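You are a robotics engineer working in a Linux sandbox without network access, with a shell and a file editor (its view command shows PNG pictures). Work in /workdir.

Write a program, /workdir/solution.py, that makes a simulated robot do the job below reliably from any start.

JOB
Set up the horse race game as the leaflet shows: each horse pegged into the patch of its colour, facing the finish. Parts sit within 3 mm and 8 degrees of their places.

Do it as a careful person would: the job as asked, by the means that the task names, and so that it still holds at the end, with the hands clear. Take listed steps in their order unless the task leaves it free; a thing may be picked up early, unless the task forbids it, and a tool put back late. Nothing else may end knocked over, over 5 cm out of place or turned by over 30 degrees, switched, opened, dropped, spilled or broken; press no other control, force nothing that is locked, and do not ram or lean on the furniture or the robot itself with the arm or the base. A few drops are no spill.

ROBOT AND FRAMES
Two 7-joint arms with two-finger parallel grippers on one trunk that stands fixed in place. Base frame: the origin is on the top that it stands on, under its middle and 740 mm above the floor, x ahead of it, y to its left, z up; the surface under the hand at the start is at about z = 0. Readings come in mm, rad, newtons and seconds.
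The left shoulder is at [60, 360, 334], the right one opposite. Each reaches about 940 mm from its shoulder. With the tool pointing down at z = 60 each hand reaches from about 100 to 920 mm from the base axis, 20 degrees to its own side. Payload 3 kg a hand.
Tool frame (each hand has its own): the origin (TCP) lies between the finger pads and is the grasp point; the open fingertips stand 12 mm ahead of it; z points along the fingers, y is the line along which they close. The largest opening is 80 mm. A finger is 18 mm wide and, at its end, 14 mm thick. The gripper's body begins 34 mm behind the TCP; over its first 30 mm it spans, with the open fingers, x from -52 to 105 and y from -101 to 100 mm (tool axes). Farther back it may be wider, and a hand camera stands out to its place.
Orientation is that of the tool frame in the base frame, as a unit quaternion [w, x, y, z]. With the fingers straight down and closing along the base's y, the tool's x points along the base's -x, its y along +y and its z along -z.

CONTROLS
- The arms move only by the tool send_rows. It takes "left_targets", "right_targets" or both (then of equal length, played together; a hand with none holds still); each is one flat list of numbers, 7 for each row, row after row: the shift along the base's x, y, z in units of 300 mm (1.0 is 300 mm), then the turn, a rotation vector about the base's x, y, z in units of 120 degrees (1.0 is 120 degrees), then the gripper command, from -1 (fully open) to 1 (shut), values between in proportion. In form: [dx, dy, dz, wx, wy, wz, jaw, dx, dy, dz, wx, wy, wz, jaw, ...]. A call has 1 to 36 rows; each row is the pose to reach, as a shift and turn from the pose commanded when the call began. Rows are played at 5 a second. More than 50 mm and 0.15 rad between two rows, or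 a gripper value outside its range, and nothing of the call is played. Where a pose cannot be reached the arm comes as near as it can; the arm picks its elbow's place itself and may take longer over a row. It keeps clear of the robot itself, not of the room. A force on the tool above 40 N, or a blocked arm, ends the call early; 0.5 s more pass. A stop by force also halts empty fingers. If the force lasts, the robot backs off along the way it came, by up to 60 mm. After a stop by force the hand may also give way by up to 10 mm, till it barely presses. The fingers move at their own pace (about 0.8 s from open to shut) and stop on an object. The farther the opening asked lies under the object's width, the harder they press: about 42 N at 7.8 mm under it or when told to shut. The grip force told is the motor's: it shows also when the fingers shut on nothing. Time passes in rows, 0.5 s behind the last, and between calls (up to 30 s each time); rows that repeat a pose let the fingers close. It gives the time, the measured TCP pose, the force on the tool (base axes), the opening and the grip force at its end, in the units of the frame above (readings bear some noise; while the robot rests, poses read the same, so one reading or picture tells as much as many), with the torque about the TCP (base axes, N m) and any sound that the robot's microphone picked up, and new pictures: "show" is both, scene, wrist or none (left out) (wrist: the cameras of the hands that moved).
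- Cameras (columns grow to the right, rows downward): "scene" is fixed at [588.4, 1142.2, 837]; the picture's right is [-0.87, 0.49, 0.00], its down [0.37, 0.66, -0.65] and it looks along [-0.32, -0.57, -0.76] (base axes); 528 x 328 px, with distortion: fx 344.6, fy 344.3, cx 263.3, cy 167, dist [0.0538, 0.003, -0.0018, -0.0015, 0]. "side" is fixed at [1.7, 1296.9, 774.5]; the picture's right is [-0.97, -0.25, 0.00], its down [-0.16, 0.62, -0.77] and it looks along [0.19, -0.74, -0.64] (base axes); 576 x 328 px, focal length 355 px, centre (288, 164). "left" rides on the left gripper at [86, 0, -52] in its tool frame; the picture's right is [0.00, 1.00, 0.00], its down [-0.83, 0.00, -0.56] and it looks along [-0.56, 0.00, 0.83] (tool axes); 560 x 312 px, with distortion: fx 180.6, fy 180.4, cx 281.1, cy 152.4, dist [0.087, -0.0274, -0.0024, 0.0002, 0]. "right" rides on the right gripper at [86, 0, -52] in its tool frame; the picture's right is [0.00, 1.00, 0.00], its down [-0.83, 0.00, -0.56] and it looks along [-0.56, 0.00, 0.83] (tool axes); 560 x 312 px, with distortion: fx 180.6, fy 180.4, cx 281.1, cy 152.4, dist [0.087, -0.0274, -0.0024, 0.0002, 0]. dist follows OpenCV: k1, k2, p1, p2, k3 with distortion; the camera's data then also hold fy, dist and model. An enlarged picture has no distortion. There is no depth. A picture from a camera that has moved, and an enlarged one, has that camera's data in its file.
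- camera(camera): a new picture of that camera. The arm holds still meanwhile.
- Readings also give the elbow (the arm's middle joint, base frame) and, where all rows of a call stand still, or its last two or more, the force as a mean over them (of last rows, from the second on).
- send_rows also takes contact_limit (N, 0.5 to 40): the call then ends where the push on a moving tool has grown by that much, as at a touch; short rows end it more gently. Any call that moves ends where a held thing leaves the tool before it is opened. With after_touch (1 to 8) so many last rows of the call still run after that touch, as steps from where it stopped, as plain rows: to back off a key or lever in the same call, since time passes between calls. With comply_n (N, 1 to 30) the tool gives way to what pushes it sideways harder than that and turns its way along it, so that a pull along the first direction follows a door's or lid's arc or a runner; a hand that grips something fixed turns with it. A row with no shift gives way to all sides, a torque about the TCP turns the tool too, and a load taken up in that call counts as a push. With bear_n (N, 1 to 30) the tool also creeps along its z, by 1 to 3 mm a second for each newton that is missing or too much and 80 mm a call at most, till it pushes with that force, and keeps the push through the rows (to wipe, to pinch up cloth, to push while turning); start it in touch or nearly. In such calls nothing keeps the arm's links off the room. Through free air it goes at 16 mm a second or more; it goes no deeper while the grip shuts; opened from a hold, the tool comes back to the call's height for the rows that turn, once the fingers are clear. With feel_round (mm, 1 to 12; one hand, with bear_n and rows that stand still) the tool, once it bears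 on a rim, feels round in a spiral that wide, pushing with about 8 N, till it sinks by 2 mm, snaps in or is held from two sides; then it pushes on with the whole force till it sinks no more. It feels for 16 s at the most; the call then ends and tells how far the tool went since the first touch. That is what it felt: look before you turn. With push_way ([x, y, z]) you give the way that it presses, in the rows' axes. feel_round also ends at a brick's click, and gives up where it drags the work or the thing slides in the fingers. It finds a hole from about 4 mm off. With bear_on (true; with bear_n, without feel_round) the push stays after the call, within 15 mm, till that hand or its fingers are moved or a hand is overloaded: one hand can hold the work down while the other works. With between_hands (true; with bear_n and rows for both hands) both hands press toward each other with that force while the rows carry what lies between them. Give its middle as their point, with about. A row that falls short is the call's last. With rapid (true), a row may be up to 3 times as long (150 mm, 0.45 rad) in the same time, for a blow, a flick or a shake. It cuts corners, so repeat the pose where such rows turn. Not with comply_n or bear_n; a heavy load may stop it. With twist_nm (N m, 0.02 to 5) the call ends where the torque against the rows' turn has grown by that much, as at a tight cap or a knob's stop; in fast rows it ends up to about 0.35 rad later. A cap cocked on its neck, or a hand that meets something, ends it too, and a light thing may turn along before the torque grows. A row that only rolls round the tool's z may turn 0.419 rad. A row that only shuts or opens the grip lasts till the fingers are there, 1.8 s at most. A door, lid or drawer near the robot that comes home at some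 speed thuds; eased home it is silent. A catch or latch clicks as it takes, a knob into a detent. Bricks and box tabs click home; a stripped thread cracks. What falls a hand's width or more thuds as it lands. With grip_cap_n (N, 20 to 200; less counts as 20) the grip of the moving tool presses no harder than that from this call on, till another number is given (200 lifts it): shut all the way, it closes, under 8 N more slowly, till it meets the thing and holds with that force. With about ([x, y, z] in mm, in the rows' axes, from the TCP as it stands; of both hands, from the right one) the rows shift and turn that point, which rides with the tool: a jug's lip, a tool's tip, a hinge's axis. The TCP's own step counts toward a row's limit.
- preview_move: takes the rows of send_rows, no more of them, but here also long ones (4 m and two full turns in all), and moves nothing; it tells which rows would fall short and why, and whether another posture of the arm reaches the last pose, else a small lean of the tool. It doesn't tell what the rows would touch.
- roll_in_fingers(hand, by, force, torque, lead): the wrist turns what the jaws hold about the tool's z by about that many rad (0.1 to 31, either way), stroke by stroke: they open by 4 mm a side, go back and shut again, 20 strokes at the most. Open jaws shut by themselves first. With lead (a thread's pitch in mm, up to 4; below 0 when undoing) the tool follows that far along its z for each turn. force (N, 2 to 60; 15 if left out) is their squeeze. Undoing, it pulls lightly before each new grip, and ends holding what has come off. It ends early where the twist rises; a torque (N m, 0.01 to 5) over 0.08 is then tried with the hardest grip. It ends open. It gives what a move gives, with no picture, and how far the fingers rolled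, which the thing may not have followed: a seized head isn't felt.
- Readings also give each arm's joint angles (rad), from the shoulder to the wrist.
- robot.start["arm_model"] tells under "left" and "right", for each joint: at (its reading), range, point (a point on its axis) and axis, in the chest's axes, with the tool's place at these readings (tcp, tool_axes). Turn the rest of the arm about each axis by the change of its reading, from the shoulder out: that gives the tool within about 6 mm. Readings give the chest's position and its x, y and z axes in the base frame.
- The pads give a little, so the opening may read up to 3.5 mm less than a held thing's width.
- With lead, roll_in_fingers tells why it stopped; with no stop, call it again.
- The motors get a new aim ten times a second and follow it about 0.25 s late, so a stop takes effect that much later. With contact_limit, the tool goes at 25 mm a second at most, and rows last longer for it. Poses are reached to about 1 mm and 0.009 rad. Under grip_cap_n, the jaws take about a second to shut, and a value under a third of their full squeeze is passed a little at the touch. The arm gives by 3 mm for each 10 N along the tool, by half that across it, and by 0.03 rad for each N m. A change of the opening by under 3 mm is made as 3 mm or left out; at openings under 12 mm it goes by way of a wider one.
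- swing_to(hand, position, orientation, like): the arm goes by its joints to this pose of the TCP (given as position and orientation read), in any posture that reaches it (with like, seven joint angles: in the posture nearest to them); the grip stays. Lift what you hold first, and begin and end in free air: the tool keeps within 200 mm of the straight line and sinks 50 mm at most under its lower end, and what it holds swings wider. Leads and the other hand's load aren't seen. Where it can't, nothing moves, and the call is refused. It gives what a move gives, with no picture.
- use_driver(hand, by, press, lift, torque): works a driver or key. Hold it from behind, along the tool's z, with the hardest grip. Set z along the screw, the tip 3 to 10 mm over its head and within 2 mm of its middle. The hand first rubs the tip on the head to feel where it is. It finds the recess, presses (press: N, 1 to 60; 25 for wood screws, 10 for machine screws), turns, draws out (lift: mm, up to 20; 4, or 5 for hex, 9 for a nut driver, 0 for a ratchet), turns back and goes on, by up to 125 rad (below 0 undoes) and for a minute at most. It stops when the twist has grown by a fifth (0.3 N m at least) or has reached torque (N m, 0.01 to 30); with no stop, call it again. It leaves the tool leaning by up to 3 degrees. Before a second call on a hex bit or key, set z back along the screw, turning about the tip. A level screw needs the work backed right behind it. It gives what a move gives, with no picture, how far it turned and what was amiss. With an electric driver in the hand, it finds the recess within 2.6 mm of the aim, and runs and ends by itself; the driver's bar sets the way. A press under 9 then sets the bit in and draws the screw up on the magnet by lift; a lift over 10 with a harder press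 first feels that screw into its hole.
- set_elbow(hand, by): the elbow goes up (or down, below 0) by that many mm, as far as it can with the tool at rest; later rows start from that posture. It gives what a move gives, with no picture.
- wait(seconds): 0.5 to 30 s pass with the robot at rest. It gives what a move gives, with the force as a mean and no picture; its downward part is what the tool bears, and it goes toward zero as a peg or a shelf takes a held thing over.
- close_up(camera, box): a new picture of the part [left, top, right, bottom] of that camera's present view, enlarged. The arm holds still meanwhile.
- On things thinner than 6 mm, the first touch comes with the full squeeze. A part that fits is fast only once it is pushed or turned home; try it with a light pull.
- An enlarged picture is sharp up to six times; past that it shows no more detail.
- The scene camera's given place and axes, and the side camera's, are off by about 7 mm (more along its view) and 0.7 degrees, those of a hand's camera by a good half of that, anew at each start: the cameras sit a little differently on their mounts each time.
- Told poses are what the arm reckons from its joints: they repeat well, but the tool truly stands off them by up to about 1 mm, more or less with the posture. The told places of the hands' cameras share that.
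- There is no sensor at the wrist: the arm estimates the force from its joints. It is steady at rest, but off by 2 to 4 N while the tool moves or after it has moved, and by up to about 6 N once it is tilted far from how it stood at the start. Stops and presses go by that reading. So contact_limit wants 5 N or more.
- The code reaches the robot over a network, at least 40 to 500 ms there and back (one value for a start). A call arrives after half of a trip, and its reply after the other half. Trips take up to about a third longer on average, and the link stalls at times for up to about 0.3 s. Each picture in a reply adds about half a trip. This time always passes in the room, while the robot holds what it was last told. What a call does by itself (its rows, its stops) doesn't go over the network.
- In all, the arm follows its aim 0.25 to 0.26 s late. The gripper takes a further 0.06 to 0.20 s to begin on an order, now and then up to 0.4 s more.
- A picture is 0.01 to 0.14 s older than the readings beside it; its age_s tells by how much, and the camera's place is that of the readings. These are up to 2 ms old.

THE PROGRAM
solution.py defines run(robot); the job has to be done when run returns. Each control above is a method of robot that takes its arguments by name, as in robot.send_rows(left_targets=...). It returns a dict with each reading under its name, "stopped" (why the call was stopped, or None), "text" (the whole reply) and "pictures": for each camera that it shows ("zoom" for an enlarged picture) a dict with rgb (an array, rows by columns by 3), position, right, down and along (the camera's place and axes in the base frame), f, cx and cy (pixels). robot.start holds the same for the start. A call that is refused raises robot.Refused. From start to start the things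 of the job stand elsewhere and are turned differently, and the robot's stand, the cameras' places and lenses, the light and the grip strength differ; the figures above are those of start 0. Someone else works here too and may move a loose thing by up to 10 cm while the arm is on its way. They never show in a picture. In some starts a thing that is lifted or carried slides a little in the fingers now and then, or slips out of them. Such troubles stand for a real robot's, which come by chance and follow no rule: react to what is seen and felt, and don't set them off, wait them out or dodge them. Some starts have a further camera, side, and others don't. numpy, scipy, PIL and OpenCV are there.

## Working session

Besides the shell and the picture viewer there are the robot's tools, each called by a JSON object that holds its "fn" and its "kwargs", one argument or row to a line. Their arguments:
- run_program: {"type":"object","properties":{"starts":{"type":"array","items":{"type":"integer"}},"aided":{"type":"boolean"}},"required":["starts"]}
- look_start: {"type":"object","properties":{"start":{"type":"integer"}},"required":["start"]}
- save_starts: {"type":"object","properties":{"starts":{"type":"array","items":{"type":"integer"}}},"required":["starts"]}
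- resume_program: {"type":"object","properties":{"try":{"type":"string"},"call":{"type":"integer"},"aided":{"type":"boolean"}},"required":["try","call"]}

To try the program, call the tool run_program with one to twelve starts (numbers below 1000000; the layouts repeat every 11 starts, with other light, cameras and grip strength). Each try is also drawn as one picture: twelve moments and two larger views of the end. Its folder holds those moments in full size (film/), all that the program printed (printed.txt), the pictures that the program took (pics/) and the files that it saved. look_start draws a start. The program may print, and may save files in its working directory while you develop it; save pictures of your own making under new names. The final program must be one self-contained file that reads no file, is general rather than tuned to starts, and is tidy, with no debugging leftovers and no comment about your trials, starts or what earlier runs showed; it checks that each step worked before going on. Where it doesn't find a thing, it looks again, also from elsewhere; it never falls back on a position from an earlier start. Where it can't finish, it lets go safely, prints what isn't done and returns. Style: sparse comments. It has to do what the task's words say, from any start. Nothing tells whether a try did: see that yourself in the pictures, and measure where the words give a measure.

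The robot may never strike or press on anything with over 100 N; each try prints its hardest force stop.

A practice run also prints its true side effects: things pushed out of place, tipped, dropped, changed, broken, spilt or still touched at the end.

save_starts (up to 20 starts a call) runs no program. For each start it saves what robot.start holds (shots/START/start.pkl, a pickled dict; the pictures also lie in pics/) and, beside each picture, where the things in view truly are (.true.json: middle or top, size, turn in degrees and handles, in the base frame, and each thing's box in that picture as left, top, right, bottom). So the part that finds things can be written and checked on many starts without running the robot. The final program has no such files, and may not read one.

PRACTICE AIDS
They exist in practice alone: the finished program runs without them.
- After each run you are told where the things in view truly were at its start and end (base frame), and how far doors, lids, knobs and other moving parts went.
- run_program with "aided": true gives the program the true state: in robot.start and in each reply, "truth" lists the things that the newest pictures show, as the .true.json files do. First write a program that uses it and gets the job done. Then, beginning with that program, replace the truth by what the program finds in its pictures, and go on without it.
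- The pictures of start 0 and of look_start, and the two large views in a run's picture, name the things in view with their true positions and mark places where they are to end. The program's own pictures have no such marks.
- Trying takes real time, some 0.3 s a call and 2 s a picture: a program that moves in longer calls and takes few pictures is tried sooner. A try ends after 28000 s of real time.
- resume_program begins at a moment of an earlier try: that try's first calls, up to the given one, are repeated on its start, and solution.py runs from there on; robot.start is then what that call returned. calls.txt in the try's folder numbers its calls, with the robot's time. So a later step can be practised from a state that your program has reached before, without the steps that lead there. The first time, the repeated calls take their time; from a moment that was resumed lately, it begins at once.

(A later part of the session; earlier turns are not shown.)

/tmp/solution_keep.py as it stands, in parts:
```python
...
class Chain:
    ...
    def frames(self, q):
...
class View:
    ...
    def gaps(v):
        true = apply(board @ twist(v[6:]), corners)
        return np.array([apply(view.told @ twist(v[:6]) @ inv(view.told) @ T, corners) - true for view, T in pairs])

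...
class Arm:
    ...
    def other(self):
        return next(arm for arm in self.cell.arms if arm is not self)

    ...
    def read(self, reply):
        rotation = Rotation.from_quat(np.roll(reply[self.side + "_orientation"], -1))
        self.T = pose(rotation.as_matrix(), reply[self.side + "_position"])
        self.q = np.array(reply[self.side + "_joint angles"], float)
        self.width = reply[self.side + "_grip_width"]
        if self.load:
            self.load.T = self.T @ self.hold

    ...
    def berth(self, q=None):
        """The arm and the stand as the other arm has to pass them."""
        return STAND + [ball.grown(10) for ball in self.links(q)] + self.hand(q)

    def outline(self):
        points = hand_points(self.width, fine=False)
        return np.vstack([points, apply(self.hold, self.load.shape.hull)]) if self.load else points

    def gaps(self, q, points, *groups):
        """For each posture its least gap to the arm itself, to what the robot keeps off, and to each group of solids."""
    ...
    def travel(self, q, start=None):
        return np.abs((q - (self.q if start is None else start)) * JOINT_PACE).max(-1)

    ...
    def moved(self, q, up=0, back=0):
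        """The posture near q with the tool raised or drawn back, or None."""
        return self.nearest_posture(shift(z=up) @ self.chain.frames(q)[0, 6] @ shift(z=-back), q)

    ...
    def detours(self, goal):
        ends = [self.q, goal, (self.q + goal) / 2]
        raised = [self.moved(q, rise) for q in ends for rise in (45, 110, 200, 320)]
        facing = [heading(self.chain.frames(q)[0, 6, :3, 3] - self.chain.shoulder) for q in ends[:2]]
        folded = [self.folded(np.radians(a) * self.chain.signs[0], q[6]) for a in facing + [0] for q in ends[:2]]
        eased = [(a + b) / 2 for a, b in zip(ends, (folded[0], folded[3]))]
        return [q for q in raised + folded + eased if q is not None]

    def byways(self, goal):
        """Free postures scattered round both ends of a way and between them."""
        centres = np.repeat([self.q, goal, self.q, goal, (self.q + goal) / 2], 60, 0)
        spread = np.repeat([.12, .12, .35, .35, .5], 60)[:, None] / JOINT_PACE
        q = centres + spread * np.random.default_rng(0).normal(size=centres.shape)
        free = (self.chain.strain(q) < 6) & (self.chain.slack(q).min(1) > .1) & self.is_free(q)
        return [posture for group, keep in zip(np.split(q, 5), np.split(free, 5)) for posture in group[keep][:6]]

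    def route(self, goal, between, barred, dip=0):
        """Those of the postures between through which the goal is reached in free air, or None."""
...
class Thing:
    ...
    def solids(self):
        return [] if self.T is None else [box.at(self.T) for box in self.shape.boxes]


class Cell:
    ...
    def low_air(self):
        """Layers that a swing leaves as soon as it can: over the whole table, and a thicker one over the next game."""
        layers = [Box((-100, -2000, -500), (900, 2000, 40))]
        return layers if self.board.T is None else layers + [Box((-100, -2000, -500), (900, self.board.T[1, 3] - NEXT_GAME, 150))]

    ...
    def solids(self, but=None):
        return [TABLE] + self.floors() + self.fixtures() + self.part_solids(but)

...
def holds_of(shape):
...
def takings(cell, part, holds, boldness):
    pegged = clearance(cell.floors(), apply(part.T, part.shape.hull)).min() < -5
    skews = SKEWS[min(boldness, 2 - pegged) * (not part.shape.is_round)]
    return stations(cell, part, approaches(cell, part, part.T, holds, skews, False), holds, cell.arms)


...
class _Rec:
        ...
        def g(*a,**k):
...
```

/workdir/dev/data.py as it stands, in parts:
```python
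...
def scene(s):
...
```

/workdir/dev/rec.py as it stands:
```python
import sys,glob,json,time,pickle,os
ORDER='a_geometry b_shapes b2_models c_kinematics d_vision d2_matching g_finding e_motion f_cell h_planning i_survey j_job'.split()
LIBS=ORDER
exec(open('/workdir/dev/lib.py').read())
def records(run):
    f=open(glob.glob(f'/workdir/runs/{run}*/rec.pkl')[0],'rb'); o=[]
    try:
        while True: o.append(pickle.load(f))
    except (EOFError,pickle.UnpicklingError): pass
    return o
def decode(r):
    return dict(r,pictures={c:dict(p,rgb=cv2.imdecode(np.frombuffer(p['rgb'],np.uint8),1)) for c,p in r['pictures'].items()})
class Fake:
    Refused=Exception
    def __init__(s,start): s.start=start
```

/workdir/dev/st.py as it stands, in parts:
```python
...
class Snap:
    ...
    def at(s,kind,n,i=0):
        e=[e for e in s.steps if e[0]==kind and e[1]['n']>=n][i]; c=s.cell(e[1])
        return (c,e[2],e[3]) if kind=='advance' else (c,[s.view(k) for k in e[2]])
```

{"fn": "resume_program", "kwargs": {
  "try": "048_start1439",
  "call": 285,
  "aided": true
}}

```text
start 1439: the program ran to its end; ended at 662 s after 110 calls; force stops 0; side effects: none; picture: runs/050_start1439/film.png
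truly, at the start (base frame, mm): race track board middle [339.0, 478.0, 11.0], turned -93.0 degrees; red horse middle [150.0, 493.0, 25.0], turned 53.0 degrees; blue horse middle [302.0, 939.0, 25.0], turned -119.0 degrees; yellow horse middle [130.0, 827.0, 25.0], turned -157.0 degrees; purple horse middle [93.0, 645.0, 25.0], turned -3.0 degrees; orange horse middle [466.0, 715.0, 25.0], turned 111.0 degrees; black horse middle [554.0, 812.0, 25.0], turned 54.0 degrees; white fence middle [225.0, 202.0, 30.0], turned -90.0 degrees; white fence middle [270.0, 202.0, 30.0], turned -90.0 degrees; white fence middle [566.0, 179.0, 20.0], turned -141.0 degrees; white fence middle [360.0, 202.0, 30.0], turned -90.0 degrees; striped post middle [415.0, 250.0, 58.0], turned -90.0 degrees; striped post middle [415.0, 202.0, 58.0], turned -90.0 degrees; little gold cup middle [119.0, 229.0, 25.0], turned 120.0 degrees; finish beam middle [389.0, 87.0, 13.0], turned -88.0 degrees; vanilla ring donut middle [399.0, 14.0, 18.0], turned -82.0 degrees
truly, at the end (base frame, mm): race track board middle [339.0, 476.0, 11.0], turned -93.0 degrees; red horse middle [435.0, 604.0, 37.0], turned -92.0 degrees; blue horse middle [396.0, 542.0, 37.0], turned -93.0 degrees; yellow horse middle [362.0, 607.0, 37.0], turned -93.0 degrees; purple horse middle [324.0, 546.0, 37.0], turned -93.0 degrees; orange horse middle [291.0, 611.0, 37.0], turned -93.0 degrees; black horse middle [252.0, 549.0, 37.0], turned -93.0 degrees; white fence middle [222.0, 586.0, 32.0], turned 87.0 degrees; white fence middle [215.0, 453.0, 42.0], turned -92.0 degrees; white fence middle [459.0, 447.0, 32.0], turned 87.0 degrees; white fence middle [465.0, 575.0, 32.0], turned -93.0 degrees; striped post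 middle [415.0, 250.0, 58.0], turned -90.0 degrees; striped post middle [415.0, 202.0, 58.0], turned -90.0 degrees; little gold cup middle [47.0, 232.0, 12.0], turned 89.0 degrees; finish beam middle [389.0, 87.0, 13.0], turned -88.0 degrees; fence block middle [325.0, 202.0, 10.0], turned -90.0 degrees
 [119.0, 229.0, 25.0], 0)] False
342 swing_to right [346.0, 420.3, 433.2] 19.4 None [('little gold cup', [119.0, 229.0, 25.0], 0)] False
343 swing_to right [360.7, 366.8, 300.5] 19.4 None [('little gold cup', [119.0, 229.0, 25.0], 0)] False
344 swing_to right [360.7, 366.2, 190.5] 19.4 None [('little gold cup', [119.0, 229.0, 25.0], 0)] False
346 swing_to left [440.5, 431.1, 223.9] 22.0 None [('little gold cup', [119.0, 229.0, 25.0], 0)] False
350 send_rows left [418.8, 392.5, 189.2] 22.0 None [('little gold cup', [119.0, 229.0, 25.0], 0)] False
351 send_rows left [418.9, 392.8, 189.3] 7.6 None [('little gold cup', [119.0, 229.0, 25.0], 0)] False
352 send_rows right [360.5, 366.2, 190.5] 30.0 None [('little gold cup', [119.0, 229.0, 25.0], 0)] False
353 send_rows right [339.6, 328.6, 223.9] 30.0 None [('little gold cup', [119.0, 229.0, 25.0], 0)] False
354 swing_to right [577.3, -2.3, 324.5] 30.0 None [('little gold cup', [119.0, 229.0, 25.0], 0)] False
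355 swing_to right [475.3, -359.8, 401.0] 30.0 None [('little gold cup', [119.0, 229.0, 25.0], 0)] False
356 swing_to right [60.7, -774.9, 401.2] 30.0 None [('little gold cup', [119.0, 229.0, 25.0], 0)] False
358 swing_to left [215.2, 483.7, 110.9] 7.6 None [('little gold cup', [119.0, 229.0, 25.0], 0)] False
361 send_rows left [215.6, 484.5, 69.2] 7.6 None [] False
363 send_rows left [215.5, 484.3, 59.3] 7.6 stopped in row 5 (left hand): the force on the tool changed by as much as was asked; the commanded pose now lies on the row's line, as far along as the tool got [] False
365 send_rows left [215.3, 484.2, 59.2] 15.6 None [] False
366 send_rows left [214.8, 484.4, 119.1] 15.6 None [('little gold cup', [119.0, 229.0, 25.0], 0)] False
368 swing_to left [460.0, 626.7, 325.1] 15.6 None [('little gold cup', [119.0, 229.0, 25.0], 0)] False
373 swing_to left [59.6, 775.1, 401.5] 15.6 None [('little gold cup', [119.0, 229.0, 25.0], 0)] False
374 send_rows right [60.6, -774.8, 401.2] 39.1 None [('little gold cup', [119.0, 229.0, 25.0], 0)] False
375 swing_to right [386.1, -707.0, 414.3] 39.1 None [('little gold cup', [119.0, 229.0, 25.0], 0)] False
376 swing_to right [597.2, -397.9, 419.8] 39.1 None [('little gold cup', [119.0, 229.0, 25.0], 0)] False
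377 swing_to right [510.3, 8.9, 272.6] 39.1 None [('little gold cup', [119.0, 229.0, 25.0], 0)] False
378 swing_to right [119.3, 229.7, 212.2] 39.1 None [('little gold cup', [119.0, 229.0, 25.0], 0)] False
379 swing_to right [118.9, 229.1, 101.9] 39.1 None [] False
```

```bash
cd /workdir; cp /tmp/solution_keep.py solution.py; ls runs/050_start1439/pics | tail -8; cat > /tmp/l.py <<'E'
exec(open('/workdir/dev/st.py').read())
R=records('048_start1439')
for n in (377,378,379,380,381,382):
    name,k,r=R[n]
    print(n,name,{a:(np.array(b) if a!='hand' and a!='camera' else b) for a,b in k.items() if 'targets' not in a})
    if not isinstance(r,str): print(r['text'][:900])
import glob
fs=sorted(glob.glob('/workdir/runs/050_start1439/pics/*scene.png'))[-2:]
ims=[cv2.resize(cv2.imread(f),None,fx=2,fy=2,interpolation=cv2.INTER_CUBIC) for f in fs]
cv2.imwrite('/workdir/dev/g.png',np.vstack(ims))
E
python3 /tmp/l.py
```

```text
427_scene.json
427_scene.png
429_scene.json
429_scene.png
431_scene.json
431_scene.png
433_scene.json
433_scene.png
377 swing_to {'hand': 'right', 'position': array([510.6,   9. , 272.9]), 'like': array([-0. ,  0.1,  0.7,  2.2,  0.1,  0.7, -0.9]), 'orientation': array([ 0.1, -0.7,  0.7,  0.1])}
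t: 696.3
left_position: [59.9, 775.3, 401.5]
left_orientation: [0.001, -0.376, 0.926, 0.0]
left_force: [-1.4, -1.5, -1.2]
left_ft_torque: [0.08, -0.16, -0.04]
left_grip_width: 15.6
left_finger_force: 0.0
left_joint angles: [-1.559, -0.449, -0.01, 2.349, -0.003, 1.241, -0.796]
left_elbow: [58.0, 296.9, 653.9]
right_position: [511.0, 9.2, 272.9]
right_orientation: [0.1, -0.661, 0.741, 0.056]
right_force: [-0.5, 0.7, -1.0]
right_ft_torque: [-0.05, -0.17, -0.08]
right_grip_width: 39.1
right_finger_force: 0.0
right_joint angles: [-0.012, 0.11, 0.684, 2.183, 0.089, 0.681, -0.857]
right_elbow: [158.9, -309.1, 641.0]
chest position: [0.1, 0.1, 333.8]
chest axes: [[1.0, 0.0002, 0.0], [-0.0002, 1.0, 0.0], [0.0, 0.0, 1.0]]
378 swing_to {'hand': 'right', 'position': array([118.7, 229.2, 212. ]), 'like': array([ 0.4,  0.4,  1.1,  2.3,  0.1,  0.2, -0.9]), 'orientation': array([-0.1,  0.8, -0.5, -0.2])}
t: 697.9
left_position: [59.7, 775.3, 401.4]
left_orientation: [0.001, -0.376, 0.926, 0.0]
left_force: [-0.7, -3.1, -1.0]
left_ft_torque: [0.13, -0.04, -0.04]
left_grip_width: 15.6
left_finger_force: 0.0
left_joint angles: [-1.559, -0.449, -0.012, 2.349, -0.003, 1.241, -0.796]
left_elbow: [58.1, 297.2, 655.2]
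right_position: [118.8, 229.2, 212.7]
right_orientation: [-0.128, 0.837, -0.484, -0.222]
right_force: [0.7, 0.9, -1.1]
right_ft_torque: [0.12, -0.11, -0.19]
right_grip_width: 39.1
right_finger_force: 0.0
right_joint angles: [0.382, 0.368, 1.058, 2.334, 0.101, 0.229, -0.841]
right_elbow: [174.0, -237.0, 613.9]
chest position: [-0.0, 0.0, 333.8]
chest axes: [[1.0, 0.0001, 0.0], [-0.0001, 1.0, 0.0], [0.0, 0.0, 1.0]]
379 swing_to {'hand': 'right', 'position': array([118.7, 229.2, 102. ]), 'like': array([ 0.7,  0.6,  0.7,  2.3,  0. , -0. , -0.9]), 'orientation': array([-0.1,  0.8, -0.5, -0.2])}
t: 699.4
left_position: [59.5, 775.4, 401.4]
left_orientation: [0.001, -0.376, 0.926, 0.0]
left_force: [-0.8, -2.6, -1.0]
left_ft_torque: [0.09, -0.05, -0.05]
left_grip_width: 15.6
left_finger_force: 0.0
left_joint angles: [-1.559, -0.449, -0.012, 2.349, -0.003, 1.241, -0.796]
left_elbow: [58.1, 297.2, 655.2]
right_position: [119.3, 229.2, 102.0]
right_orientation: [-0.129, 0.836, -0.483, -0.226]
right_force: [-0.4, 0.9, -0.1]
right_ft_torque: [0.0, -0.13, -0.14]
right_grip_width: 39.1
right_finger_force: 0.0
right_joint angles: [0.665, 0.611, 0.737, 2.311, -0.023, -0.005, -0.841]
right_elbow: [208.0, -174.0, 557.9]
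chest position: [0.1, 0.0, 333.8]
chest axes: [[1.0, 0.0, 0.0], [0.0, 1.0, 0.0], [0.0, 0.0, 1.0]]
380 preview_move {}
every row is in reach
381 close_up {'camera': 'right', 'box': array([115.6,   0. , 470.5, 197.7])}
1.64 times; it has an f, cx and cy of its own
382 swing_to {'hand': 'right', 'position': array([129.3, 172.3, 218.4]), 'like': array([ 1.1,  0.1,  0.4,  2.3, -0. ,  0.6, -0.8]), 'orientation': array([-0.1,  0.9, -0.4, -0. ])}
t: 703.4
left_position: [59.6, 775.2, 401.3]
left_orientation: [0.001, -0.376, 0.926, 0.0]
left_force: [-0.7, -3.1, -2.3]
left_ft_torque: [0.16, -0.06, -0.05]
left_grip_width: 15.6
left_finger_force: 0.0
left_joint angles: [-1.557, -0.449, -0.012, 2.349, -0.003, 1.241, -0.796]
left_elbow: [58.1, 297.2, 655.2]
right_position: [129.3, 172.1, 218.9]
right_orientation: [-0.053, 0.908, -0.415, -0.03]
right_force: [-0.1, 1.2, -1.9]
right_ft_torque: [-0.09, -0.11, -0.09]
right_grip_width: 39.1
right_finger_force: 0.1
right_joint angles: [1.019, 0.082, 0.417, 2.33, -0.01, 0.618, -0.843]
right_elbow: [84.1, -256.1, 643.0]
chest position: [0.1, 0.0, 333.8]
chest axes: [[1.0, -0.0001, 0.0], [0.0001, 1.0, 0.0], [0.0, 0.0, 1.0]]
```

View /workdir/dev/g.png

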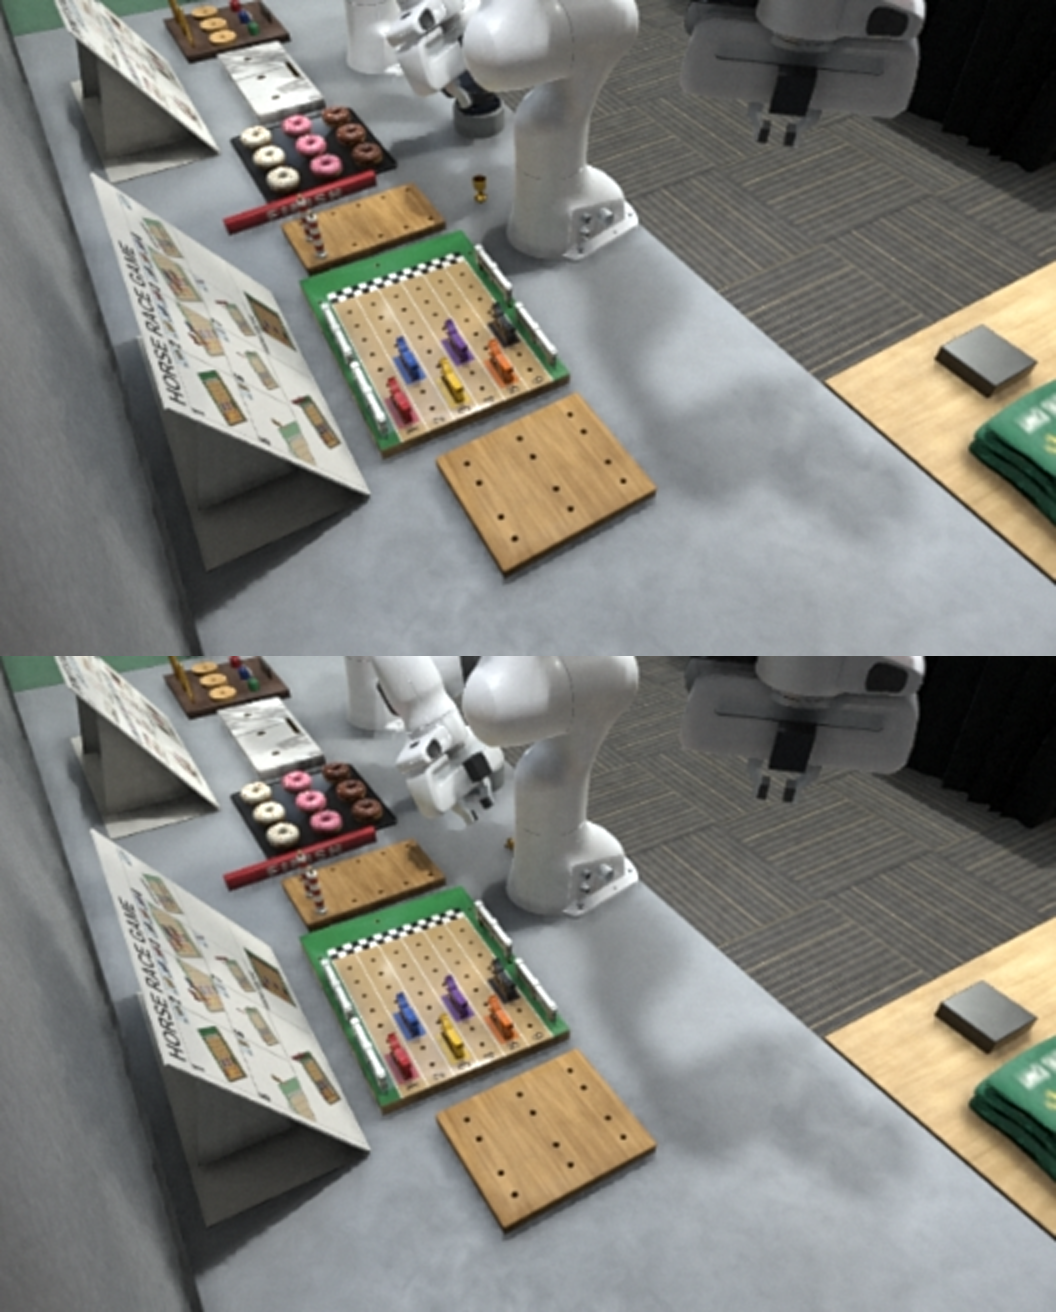

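```bash
cd /workdir; awk '$1>=375' runs/049_start1549/log.txt | grep -v "^ *[0-9]* *[0-9.]* *[0-9]* *\(fit\|search\|tumbled\)" | cut -c1-190 | head -150
```

```text
 382  664.5  292    rows r 6 [ 18.9 191.1  39.6] F [-0.7  0.4  0.5] w 0.0  the force on the tool changed by as much as was a
 384  670.9  292   shoved to [ 99.3 126.1  11.7] 
 384  670.9  292 HUNT cup
 390  676.2  292 tour [array([328.8, -60.3, 373.6])]
 392  680.3  293 tour [array([425.3, 226. , 351.2])]
 392  680.3  293     seat cup False False 0.00 0.00 
 392  680.3  301 stock; missing [] True
 392  680.3  301  found cup [  7.5 174.   11.7] tilt 87 1 
 392  680.3  304  plan cup [  7.5 174.   11.7] 13.1 [r c4.0 tilt12 roll0 at[8. 0. 4.] w22+14] <meet [300. 372. 177.] w26> [l c1.4 tilt45 roll0 at[ 3.  0. 35.] w26+7]
 392  680.3  304   pick
 397  704.7  310   REFUSED swing_to right [ -2.6 169.2  79.4] it found no way there; nothing moved
 400  707.6  310 HALT in pick the right arm has no way there
 400  707.6  318  plan cup [  7.5 174.   11.7] NO WAY
 400  707.6  318 MAKE ROOM cup [  7.5 174.   11.7]
 400  707.6  319   hindrance []
 400  707.6  388 SHOVE cup [  7.5 174.   11.7] right tilt 15 [-31.7 184.4  26.9] [138.6 -57.2   0. ]
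 401  739.1  390 HALT in make_room the right arm has no way there
 401  739.1  393  plan cup [  7.5 174.   11.7] 13.1 [r c4.0 tilt12 roll0 at[8. 0. 4.] w22+14] <meet [300. 372. 177.] w26> [l c1.4 tilt45 roll0 at[ 3.  0. 35.] w26+7]
 401  739.1  393   pick
 404  748.4  394   REFUSED swing_to right [ -2.6 169.2  79.4] it found no way there; nothing moved
 407  751.3  394 HALT in pick the right arm has no way there
 407  751.3  402  plan cup [  7.5 174.   11.7] NO WAY
 407  751.3  402 MAKE ROOM cup [  7.5 174.   11.7]
 407  751.3  403   hindrance []
 407  751.3  481 SHOVE cup [  7.5 174.   11.7] right tilt 15 [-31.7 184.4  26.9] [138.6 -57.2   0. ]
 408  782.7  483 HALT in make_room the right arm has no way there
 408  782.7  490  plan cup [  7.5 174.   11.7] NO WAY
 408  782.7  490 MAKE ROOM cup [  7.5 174.   11.7]
 408  782.7  491   hindrance []
 408  782.7  571 SHOVE cup [  7.5 174.   11.7] right tilt 30 [-121.4  132.3   27.9] [28.6  9.1  0. ]
 409  813.6  572 HALT in make_room the right arm has no way there
 409  813.6  580  plan cup [  7.5 174.   11.7] NO WAY
 409  813.6  580 MAKE ROOM cup [  7.5 174.   11.7]
 409  813.6  581   hindrance []
 409  813.6  661 SHOVE cup [  7.5 174.   11.7] right tilt 15 [-31.7 184.4  26.9] [138.6 -57.2   0. ]
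 410  844.4  663 HALT in make_room the right arm has no way there
 410  844.4  666  plan cup [  7.5 174.   11.7] 13.1 [r c4.0 tilt12 roll0 at[8. 0. 4.] w22+14] <meet [300. 372. 177.] w26> [l c1.4 tilt45 roll0 at[ 3.  0. 35.] w26+7]
 410  844.4  666   pick
 413  853.5  667   REFUSED swing_to right [ -2.6 169.2  79.4] it found no way there; nothing moved
 416  856.4  667 HALT in pick the right arm has no way there
 416  856.4  674  plan cup [  7.5 174.   11.7] NO WAY
 416  856.4  674 MAKE ROOM cup [  7.5 174.   11.7]
 416  856.4  675   hindrance []
 416  856.4  752 SHOVE cup [  7.5 174.   11.7] right tilt 15 [-31.7 184.4  26.9] [138.6 -57.2   0. ]
 417  887.8  754 HALT in make_room the right arm has no way there
 417  887.8  762  plan cup [  7.5 174.   11.7] NO WAY
 417  887.8  762 MAKE ROOM cup [  7.5 174.   11.7]
 417  887.8  763   hindrance []
 417  887.8  841 SHOVE cup [  7.5 174.   11.7] right tilt 30 [-121.4  132.3   27.9] [28.6  9.1  0. ]
 418  918.6  843 HALT in make_room the right arm has no way there
 418  918.6  851  plan cup [  7.5 174.   11.7] NO WAY
 418  918.6  851 MAKE ROOM cup [  7.5 174.   11.7]
 418  918.6  852   hindrance []
 418  918.6  931 SHOVE cup [  7.5 174.   11.7] right tilt 15 [-31.7 184.4  26.9] [138.6 -57.2   0. ]
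 419  949.5  933 HALT in make_room the right arm has no way there
 419  949.5  933 REVIEW
 419  949.5  994 tour []
 419  949.5  994     seat yellow horse False False 0.00 0.00 0.00 0.00 
 419  949.5  994     seat blue horse False False 0.00 0.00 0.00 0.00 
 419  949.5  994     seat red horse False False 0.00 0.00 0.00 0.00 
 419  949.5  994     seat black horse False False 0.00 0.00 0.00 0.00 
 419  949.5  994     seat orange horse False False 0.00 0.00 0.00 0.00 
 419  949.5  994     seat purple horse False False 0.00 0.00 0.00 0.00 
 419  949.5  994     seat fence False False 0.00 0.00 0.00 0.00 
 419  949.5  994     seat fence False False 0.00 0.00 0.00 0.00 
 419  949.5  994     seat fence False False 0.00 0.00 0.00 0.00 
 419  949.5  994     seat fence False False 0.00 0.00 0.00 0.00 
 419  949.5 1056 tour []
 419  949.5 1056     seat yellow horse False False 0.00 0.00 0.00 0.00 
 419  949.5 1056     seat blue horse False False 0.00 0.00 0.00 0.00 
 419  949.5 1056     seat red horse False False 0.00 0.00 0.00 0.00 
 419  949.5 1056     seat black horse False False 0.00 0.00 0.00 0.00 
 419  949.5 1056     seat orange horse False False 0.00 0.00 0.00 0.00 
 419  949.5 1056     seat purple horse False False 0.00 0.00 0.00 0.00 
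 419  949.5 1056     seat fence False False 0.00 0.00 0.00 0.00 
 419  949.5 1056     seat fence False False 0.00 0.00 0.00 0.00 
 419  949.5 1056     seat fence False False 0.00 0.00 0.00 0.00 
 419  949.5 1056     seat fence False False 0.00 0.00 0.00 0.00 
 419  949.5 1118 tour []
 419  949.5 1118     seat yellow horse False False 0.00 0.00 0.00 0.00 
 419  949.5 1118     seat blue horse False False 0.00 0.00 0.00 0.00 
 419  949.5 1118     seat red horse False False 0.00 0.00 0.00 0.00 
 419  949.5 1118     seat black horse False False 0.00 0.00 0.00 0.00 
 419  949.5 1118     seat orange horse False False 0.00 0.00 0.00 0.00 
 419  949.5 1118     seat purple horse False False 0.00 0.00 0.00 0.00 
 419  949.5 1118     seat fence False False 0.00 0.00 0.00 0.00 
 419  949.5 1118     seat fence False False 0.00 0.00 0.00 0.00 
 419  949.5 1118     seat fence False False 0.00 0.00 0.00 0.00 
 419  949.5 1118     seat fence False False 0.00 0.00 0.00 0.00 
 419  949.5 1118 ===  yellow horse [-132.   18.    0.]
 419  949.5 1118 HUNT yellow horse
 419  949.5 1183 tour []
 419  949.5 1249 tour []
 419  949.5 1249 stock; missing ['yellow horse', 'blue horse', 'red horse', 'black horse', 'orange horse', 'purple horse', 'fence', 'fence', 'fence', 'fence'] True
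 419  949.5 1306 tour []
 419  949.5 1306 stock; missing ['yellow horse', 'blue horse', 'red horse', 'black horse', 'orange horse', 'purple horse', 'fence', 'fence', 'fence', 'fence'] True
 419  949.5 1363 tour []
 419  949.5 1363 stock; missing ['yellow horse', 'blue horse', 'red horse', 'black horse', 'orange horse', 'purple horse', 'fence', 'fence', 'fence', 'fence'] True
 419  949.5 1363 HALT in hunt the yellow horse was not found
 419  949.5 1363 HUNT blue horse
 419  949.5 1420 tour []
 419  949.5 1477 tour []
 419  949.5 1477 stock; missing ['yellow horse', 'blue horse', 'red horse', 'black horse', 'orange horse', 'purple horse', 'fence', 'fence', 'fence', 'fence'] True
 419  949.5 1533 tour []
 419  949.5 1533 stock; missing ['yellow horse', 'blue horse', 'red horse', 'black horse', 'orange horse', 'purple horse', 'fence', 'fence', 'fence', 'fence'] True
 419  949.5 1591 tour []
 419  949.5 1591 stock; missing ['yellow horse', 'blue horse', 'red horse', 'black horse', 'orange horse', 'purple horse', 'fence', 'fence', 'fence', 'fence'] True
 419  949.5 1591 HALT in hunt the blue horse was not found
 419  949.5 1591 HUNT red horse
 419  949.5 1656 tour []
 419  949.5 1721 tour []
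 419  949.5 1721 stock; missing ['yellow horse', 'blue horse', 'red horse', 'black horse', 'orange horse', 'purple horse', 'fence', 'fence', 'fence', 'fence'] True
 419  949.5 1778 tour []
 419  949.5 1778 stock; missing ['yellow horse', 'blue horse', 'red horse', 'black horse', 'orange horse', 'purple horse', 'fence', 'fence', 'fence', 'fence'] True
 419  949.5 1836 tour []
 419  949.5 1836 stock; missing ['yellow horse', 'blue horse', 'red horse', 'black horse', 'orange horse', 'purple horse', 'fence', 'fence', 'fence', 'fence'] True
 419  949.5 1836 HALT in hunt the red horse was not found
 419  949.5 1836 HUNT black horse
 419  949.5 1897 tour []
 419  949.5 1954 tour []
 419  949.5 1954 stock; missing ['yellow horse', 'blue horse', 'red horse', 'black horse', 'orange horse', 'purple horse', 'fence', 'fence', 'fence', 'fence'] True
 419  949.5 2011 tour []
 419  949.5 2011 stock; missing ['yellow horse', 'blue horse', 'red horse', 'black horse', 'orange horse', 'purple horse', 'fence', 'fence', 'fence', 'fence'] True
 419  949.5 2068 tour []
 419  949.5 2068 stock; missing ['yellow horse', 'blue horse', 'red horse', 'black horse', 'orange horse', 'purple horse', 'fence', 'fence', 'fence', 'fence'] True
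 419  949.5 2068 HALT in hunt the black horse was not found
 419  949.5 2068 HUNT orange horse
 419  949.5 2132 tour []
 419  949.5 2197 tour []
 419  949.5 2197 stock; missing ['yellow horse', 'blue horse', 'red horse', 'black horse', 'orange horse', 'purple horse', 'fence', 'fence', 'fence', 'fence'] True
 419  949.5 2254 tour []
 419  949.5 2254 stock; missing ['yellow horse', 'blue horse', 'red horse', 'black horse', 'orange horse', 'purple horse', 'fence', 'fence', 'fence', 'fence'] True
 419  949.5 2310 tour []
 419  949.5 2310 stock; missing ['yellow horse', 'blue horse', 'red horse', 'black horse', 'orange horse', 'purple horse', 'fence', 'fence', 'fence', 'fence'] True
 419  949.5 2310 HALT in hunt the orange horse was not found
 419  949.5 2310 HUNT purple horse
 419  949.5 2370 tour []
 419  949.5 2428 tour []
 419  949.5 2428 stock; missing ['yellow horse', 'blue horse', 'red horse', 'black horse', 'orange horse', 'purple horse', 'fence', 'fence', 'fence', 'fence'] True
 419  949.5 2484 tour []
 419  949.5 2484 stock; missing ['yellow horse', 'blue horse', 'red horse', 'black horse', 'orange horse', 'purple horse', 'fence', 'fence', 'fence', 'fence'] True
 419  949.5 2541 tour []
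 419  949.5 2541 stock; missing ['yellow horse', 'blue horse', 'red horse', 'black horse', 'orange horse', 'purple horse', 'fence', 'fence', 'fence', 'fence'] True
 419  949.5 2541 HALT in hunt the purple horse was not found
 419  949.5 2541 HUNT fence
 419  949.5 2584 tour []
 419  949.5 2624 tour []
 419  949.5 2624 stock; missing ['yellow horse', 'blue horse', 'red horse', 'black horse', 'orange horse', 'purple horse', 'fence', 'fence', 'fence', 'fence'] True
 419  949.5 2681 tour []
 419  949.5 2681 stock; missing ['yellow horse', 'blue horse', 'red horse', 'black horse', 'orange horse', 'purple horse', 'fence', 'fence', 'fence', 'fence'] True
```

```bash
cd /workdir; awk '$1>=345 && $1<=384' runs/049_start1549/log.txt | cut -c1-190 | head -60; cat > /tmp/l.py <<'E'
exec(open('/workdir/dev/st.py').read())
R=records('049_start1549')
print(len(R))
for n in range(372,len(R)):
    name,k,r=R[n]
    if name in('close_up',): continue
    if isinstance(r,str): print(n,name,'REFUSED',np.array(k['position']),np.array(k['like'])*10); continue
    if name=='preview_move': print(n,name,r['text'][:250]); continue
    sd=k.get('hand') or ('left' if 'left_targets' in k else 'right')
    print(n,name,sd,round(r['t']),np.array(r[sd+'_position']),r[sd+'_grip_width'],r['stopped'],np.array(r[sd+'_joint angles'])*10)
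E
python3 /tmp/l.py
```

```text
 352  542.8  144     fit inspect cup 0.06 [ 3.7 -1.   0.  -0.   0.   0. ] yaw 0.0 tilt 0.0 
 352  542.8  144 HUNT cup
 361  557.1  145 tour [array([330. , 414.7, 372.8])]
 369  567.6  146 tour [array([527.3, 196.5, 350.3]), array([138.5, -31.9, 373.5])]
 369  567.6  146     seat cup False False 0.00 0.00 
 369  567.6  147    search cup [(0.73, 4, 182, 12), (0.73, 4, 182, 12), (0.49, 3, 185, 12), (0.38, 8, 198, 12)]
 369  567.6  160    tumbled cup [(0.64, 4, 182, 12, 88), (0.64, 4, 182, 13, 89), (0.64, 4, 182, 13, 90), (0.63, 4, 182, 12, 89)]
 369  567.6  160 stock; missing [] True
 369  567.6  160  found cup [  3.9 181.9  11.7] tilt 87 0 
 369  567.6  163  plan cup [  3.9 181.9  11.7] 11.7 [l c4.6 tilt33 roll-0 at[ 7.  0. -2.] w22+14] <meet [297. 400. 187.] w26> [r c0.3 tilt15 roll0 at[-0.  0. 32.] w26+7]
 369  567.6  163   pick
 372  592.7  184 HALT in pick the left arm has no way there
 372  592.7  187  plan cup [  3.9 181.9  11.7] 14.3 [l c7.4 tilt33 roll0 at[-7.  0. -2.] w22+14] <meet [297. 400. 187.] w26> [r c0.2 tilt15 roll0 at[-0.  0. 32.] w26+7]
 372  592.7  187   pick
 373  616.9  211 HALT in pick the left arm has no way there
 373  616.9  218  plan cup [  3.9 181.9  11.7] NO WAY
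 373  616.9  218 MAKE ROOM cup [  3.9 181.9  11.7]
 373  616.9  219   hindrance []
 373  616.9  288 SHOVE cup [  3.9 181.9  11.7] right tilt 30 [ 18.4 190.4  39.7] [ 95.3 -54.9   0. ]
 380  659.3  292     fit inspect cup 0.66 [ 0.4 -0.4 -0.2  0.  -0.  -2.3] yaw 112.0 tilt 87.0 
 382  664.5  292    rows r 6 [ 18.9 191.1  39.6] F [-0.7  0.4  0.5] w 0.0  the force on the tool changed by as much as was a
 384  670.9  292   shoved to [ 99.3 126.1  11.7] 
 384  670.9  292 HUNT cup
420
372 send_rows left 593 [ 60.  775.5 401. ] 35.5 None [-15.2  -4.5  -0.5  23.5  -0.2  12.4  -7.8]
373 send_rows left 617 [ 60.  775.5 401. ] 35.5 None [-15.2  -4.5  -0.5  23.5  -0.2  12.4  -7.8]
374 send_rows right 648 [  60.1 -774.5  401.7] 0.0 None [-15.1  -4.5  -0.5  23.5  -0.2  12.4  -7.8]
375 swing_to right 654 [ 522.9 -621.2  396.5] 0.0 None [-7.1 -2.9  2.9 23.8 -8.5  7.  -8.8]
376 swing_to right 655 [ 616.2 -282.3  364.9] 0.0 None [ -3.2  -2.1   4.8  23.9 -12.6   4.3  -9.3]
377 swing_to right 657 [439.9  41.4 308.4] 0.0 None [ -0.2  -1.4   7.3  24.  -16.6   1.4  -9.7]
378 swing_to right 659 [ 18.  190.8  99.8] 0.0 None [ 11.9   5.6   2.2  20.4 -21.4  -2.7 -16.7]
379 preview_move every row is in reach
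381 send_rows right 662 [ 19.3 189.7  45.8] 0.0 None [  9.8   7.3   4.4  20.3 -22.1  -1.1 -17.5]
382 send_rows right 664 [ 18.9 191.1  39.6] 0.0 stopped in row 6 (right hand): the force on the tool changed by as much as was asked; the commanded pose now lies on the row's line, as far along as the tool got [  9.7   7.5   4.5  20.2 -22.1  -1.  -17.5]
383 send_rows right 670 [114.3 135.3  37.4] 0.0 None [  6.1   7.6   5.7  21.2 -24.2  -1.2 -18. ]
384 send_rows right 671 [113.4 134.8  97.8] 0.0 None [  7.    5.6   5.   21.6 -23.6  -2.5 -17.4]
385 swing_to right 674 [339.3 173.1 233.7] 0.0 None [  7.9   1.8   2.9  22.4 -11.9   3.9 -11.7]
386 swing_to right 676 [329.9  26.1 325.4] 0.0 None [ 9.4 -2.2  0.2 23.4  0.1 10.2 -6.1]
391 swing_to right 680 [329.9 226.3 324.7] 0.0 None [  9.4   3.8   1.6  15.6   1.6  13.2 -20.9]
393 send_rows right 693 [330.  226.2 324.9] 36.0 None [  9.4   3.8   1.6  15.6   1.6  13.2 -20.9]
394 swing_to right 701 [394.2 222.7 432.6] 36.0 None [  3.9   3.1   7.8  15.5  -2.8  11.8 -18.7]
395 swing_to right 703 [232.9 211.8 181.1] 36.0 None [  0.5   8.3  12.3  20.7  -6.4   7.7 -16. ]
396 swing_to right 705 [ 43.6 142.9 369.8] 36.0 None [ -3.   13.7  17.   25.8 -10.2   3.7 -13.3]
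397 swing_to REFUSED [ -2.6 169.2  79.4] [  3.8  12.4  12.9  21.2 -12.   10.9 -12.5]
398 preview_move every row is in reach
399 send_rows right 708 [ -2.8 169.3  82.4] 36.0 None [  4.4  10.4  11.9  21.4 -10.2   9.2 -13.3]
400 preview_move right hand would fall short: row 1, 2, 3 (row 1: the arm would meet the robot's body; short by 21.0 mm and 0.0 rad; no clear posture reaches the last pose from here; it does with the tool turned by [0.227, 0.105, -0.052] rad about the base axes)
401 send_rows right 739 [ -3.  169.2  82.6] 0.0 None [  4.4  10.4  11.9  21.5 -10.2   9.2 -13.3]
402 send_rows right 745 [ -3.  169.2  82.5] 36.0 None [  4.4  10.4  11.9  21.5 -10.2   9.2 -13.3]
403 swing_to right 748 [ 43.6 143.  370.1] 36.0 None [ -2.9  13.8  17.   25.7 -10.3   3.8 -13.2]
404 swing_to REFUSED [ -2.6 169.2  79.4] [  3.8  12.4  12.9  21.2 -12.   10.9 -12.5]
405 preview_move every row is in reach
406 send_rows right 751 [ -2.5 169.4  81.5] 36.0 None [  4.4  10.5  12.   21.5 -10.3   9.2 -13.3]
407 preview_move right hand would fall short: row 1, 2, 3 (row 1: the arm would meet the robot's body; short by 21.0 mm and 0.0 rad; no clear posture reaches the last pose from here; it does with the tool turned by [0.227, 0.105, -0.052] rad about the base axes)
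408 send_rows right 783 [ -2.7 169.3  81.5] 0.0 None [  4.4  10.5  12.   21.5 -10.4   9.2 -13.3]
409 send_rows right 814 [ -2.7 169.3  81.5] 0.0 None [  4.4  10.5  12.   21.5 -10.4   9.2 -13.3]
410 send_rows right 844 [ -2.7 169.3  81.5] 0.0 None [  4.4  10.5  12.   21.5 -10.4   9.2 -13.3]
411 send_rows right 850 [ -2.7 169.3  81.5] 36.0 None [  4.4  10.5  12.   21.5 -10.4   9.2 -13.3]
412 swing_to right 854 [ 43.8 142.9 370.1] 36.0 None [ -2.9  13.9  17.   25.7 -10.3   3.9 -13.2]
413 swing_to REFUSED [ -2.6 169.2  79.4] [  3.8  12.4  12.9  21.2 -12.   10.9 -12.5]
414 preview_move every row is in reach
415 send_rows right 856 [ -3.2 169.9  81.7] 36.0 None [  4.4  10.5  12.   21.5 -10.3   9.2 -13.2]
416 preview_move right hand would fall short: row 1, 2, 3 (row 1: the arm would meet the robot's body; short by 21.0 mm and 0.0 rad; no clear posture reaches the last pose from here; it does with the tool turned by [0.227, 0.105, -0.052] rad about the base axes)
417 send_rows right 888 [ -3.3 169.8  81.7] 0.0 None [  4.4  10.5  12.   21.5 -10.3   9.2 -13.2]
418 send_rows right 919 [ -3.3 169.8  81.7] 0.0 None [  4.4  10.5  12.   21.5 -10.3   9.2 -13.2]
419 send_rows right 950 [ -3.3 169.8  81.7] 0.0 None [  4.4  10.5  12.   21.5 -10.3   9.2 -13.2]
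```

```bash
cd /workdir; cat > /tmp/l.py <<'E'
exec(open('/workdir/dev/st.py').read())
S=Snap('049_start1549')
c,name,slot=S.at('advance',369)
cup=[p for p in c.parts if p.shape is CUP][0]
print(c.n,cup.T,[a.q for a in c.arms])
t=time.time()
sts=takings(c,cup,holds_of(CUP),2)
print(time.time()-t)
for st in sts[:12]:
    a=st.arm
    g=a.moved(st.q,RISE)
    groups=[c.solids(None),a.other.berth()]+[[l] for l in c.low_air()]
    print(a.side,f'{st.cost:.1f}',st.T[:3,3],st.T[:3,2]*10,st.T[:3,1]*10,st.q*10,a.gaps(np.array([st.q,g]),a.outline(),*groups).ravel())
E
python3 /tmp/l.py
```

```text
369 [[ -0.4  -0.    0.9  -9.8]
 [  0.9  -0.    0.4 175.7]
 [  0.    1.    0.1  10.9]
 [  0.    0.    0.    1. ]] [array([-1.5, -0.4, -0. ,  2.3, -0. ,  1.2, -0.8]), array([ 1. , -0.4,  0.2,  2.5,  0.1,  1. ,  0.4])]
0.21087241172790527
left 4.6 [-12.2 174.6  18.2] [ 5.   2.2 -8.4] [ 4.1 -9.1 -0. ] [  6.1   8.3  11.6  28.4 -13.5  12.6   4.3] [ 26.9   7.3   3.2 -74.3 -36.8  -9.    7.7  16.9  25.  -43.1  23.2   0.9]
left 4.9 [-12.2 174.6  18.2] [ 5.   2.2 -8.4] [-4.1  9.1  0. ] [  6.1   8.3  11.6  28.4 -13.5  12.6 -27.1] [ 26.9   7.3   1.7 -74.3 -36.8  -3.6   7.7  17.   25.  -43.1  21.8   4.3]
```

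```bash
cd /workdir; cat dev/ed.py; cat > /tmp/l.py <<'E'
exec(open('/workdir/dev/st.py').read())
S=Snap('049_start1549'); R=records('049_start1549')
c,name,slot=S.at('advance',408)
a=c.arms[1]
trail=[np.array(R[n][2]['right_joint angles']) for n in range(380,408) if R[n][0]=='swing_to' and not isinstance(R[n][2],str)]
print(c.n,a.q,len(trail))
groups=[c.solids(None),a.other.berth()]+[[l] for l in c.low_air()]
print(a.gaps(np.array([a.q]+trail),a.outline(),*groups))
for w in (0,36):
  a.width=w
  for nm,bt in (('det',a.detours(a.rest)),('by',a.detours(a.rest)+a.byways(a.rest)),('trail',a.detours(a.rest)+a.byways(a.rest)+trail),('trail only',a.detours(a.rest)+trail)):
    t=time.time(); p=a.route(a.rest,bt,[]); print(w,nm,p and [a.chain.frames(q)[0,6,:3,3] for q in p],round(time.time()-t,1))
E
python3 /tmp/l.py
```

```text
def sub(f,a,b,n=1):
    s=open('/workdir/src/'+f+'.py').read(); assert s.count(a)>=1,(f,a); assert n!=1 or s.count(a)==1,(f,a,s.count(a)); open('/workdir/src/'+f+'.py','w').write(s.replace(a,b))
def between(f,a,b,new):
    s=open('/workdir/src/'+f+'.py').read(); i=s.index(a); j=s.index(b,i) if b else len(s); open('/workdir/src/'+f+'.py','w').write(s[:i]+new+s[j:])
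408 [ 0.4  1.1  1.2  2.1 -1.   0.9 -1.3] 7
[[143.9   8.4  25.   18.2  25.   18.8]
 [158.1  25.   25.   25.   25.   25. ]
 [143.8  25.   25.   25.   25.   25. ]
 [129.5  25.   25.   25.   25.   25. ]
 [129.3  25.   25.   25.   25.   25. ]
 [145.9  25.   25.   25.   25.   25. ]
 [117.1  25.   25.   25.   25.   25. ]
 [118.   25.   21.2  25.   25.   25. ]]
0 det None 0.6
0 by None 1.4
0 trail None 1.5
0 trail only None 0.7
36 det None 0.6
36 by None 1.9
36 trail None 1.6
36 trail only None 0.7
```

```bash
cd /workdir; cat >> /tmp/l.py <<'E'
seq=[a.q]+trail[::-1]+[a.rest]
for p,q in zip(seq,seq[1:]):
    Q=np.linspace(p,q,30); g=a.gaps(Q,a.outline(),*groups)
    print(a.chain.frames(q)[0,6,:3,3],g.min(0),g[:,1][:12],a.travel(p,q))
E
sed -i 's/^for w in (0,36):/for w in ():/' /tmp/l.py; python3 /tmp/l.py
```

```text
408 [ 0.4  1.1  1.2  2.1 -1.   0.9 -1.3] 7
[[143.9   8.4  25.   18.2  25.   18.8]
 [158.1  25.   25.   25.   25.   25. ]
 [143.8  25.   25.   25.   25.   25. ]
 [129.5  25.   25.   25.   25.   25. ]
 [129.3  25.   25.   25.   25.   25. ]
 [145.9  25.   25.   25.   25.   25. ]
 [117.1  25.   25.   25.   25.   25. ]
 [118.   25.   21.2  25.   25.   25. ]]
[ 43.3 143.3 370.6] [118.    8.4  21.2  18.2  25.   13.3] [ 8.4 11.8 14.5 16.7 18.9 19.8 21.3 23.6 25.  25.  25.  25. ] 0.731
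[ 43.4 143.  370. ] [117.1  25.   21.2  25.   25.   25. ] [25. 25. 25. 25. 25. 25. 25. 25. 25. 25. 25. 25.] 0.015999999999999792
[233.8 212.3 182. ] [117.1  25.   25.   17.2  25.   25. ] [25. 25. 25. 25. 25. 25. 25. 25. 25. 25. 25. 25.] 0.5340000000000001
[394.4 222.7 432.1] [129.3  25.   25.   25.   25.   25. ] [25. 25. 25. 25. 25. 25. 25. 25. 25. 25. 25. 25.] 0.5249999999999999
[330.3 226.3 325.2] [128.6  25.   25.   25.   25.   25. ] [25. 25. 25. 25. 25. 25. 25. 25. 25. 25. 25. 25.] 0.616
[330.   25.5 325.4] [124.6  25.   25.   25.   25.   25. ] [25. 25. 25. 25. 25. 25. 25. 25. 25. 25. 25. 25.] 0.7750000000000001
[339.5 173.9 234.1] [143.8  25.   25.   25.   25.   25. ] [25. 25. 25. 25. 25. 25. 25. 25. 25. 25. 25. 25.] 0.8343999999999999
[  60.1 -775.   401.6] [128.4  25.   -6.9  25.   25.   25. ] [25. 25. 25. 25. 25. 25. 25. 25. 25. 25. 25. 25.] 2.3597963267948967
```

```bash
cd /workdir; sed -i 's/^for w in ():/for w in (0,36):/; s/a.route(a.rest,bt,\[\])/a.route(a.rest,bt,[],dip=20)/' /tmp/l.py; python3 /tmp/l.py | grep -E "^(0|36) "
```

```text
0 det None 0.6
0 by None 1.4
0 trail [array([ 43.4, 143. , 370. ]), array([394.4, 222.7, 432.1]), array([ 520.7, -392.6,  458.1]), array([  60.1, -775. ,  401.6])] 5.5
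0 trail only [array([ 43.4, 143. , 370. ]), array([394.4, 222.7, 432.1]), array([ 520.7, -392.6,  458.1]), array([  60.1, -775. ,  401.6])] 2.2
36 det None 0.6
36 by None 1.4
36 trail [array([ 43.4, 143. , 370. ]), array([394.4, 222.7, 432.1]), array([ 520.7, -392.6,  458.1]), array([  60.1, -775. ,  401.6])] 5.5
36 trail only [array([ 43.4, 143. , 370. ]), array([394.4, 222.7, 432.1]), array([ 520.7, -392.6,  458.1]), array([  60.1, -775. ,  401.6])] 2.3
```

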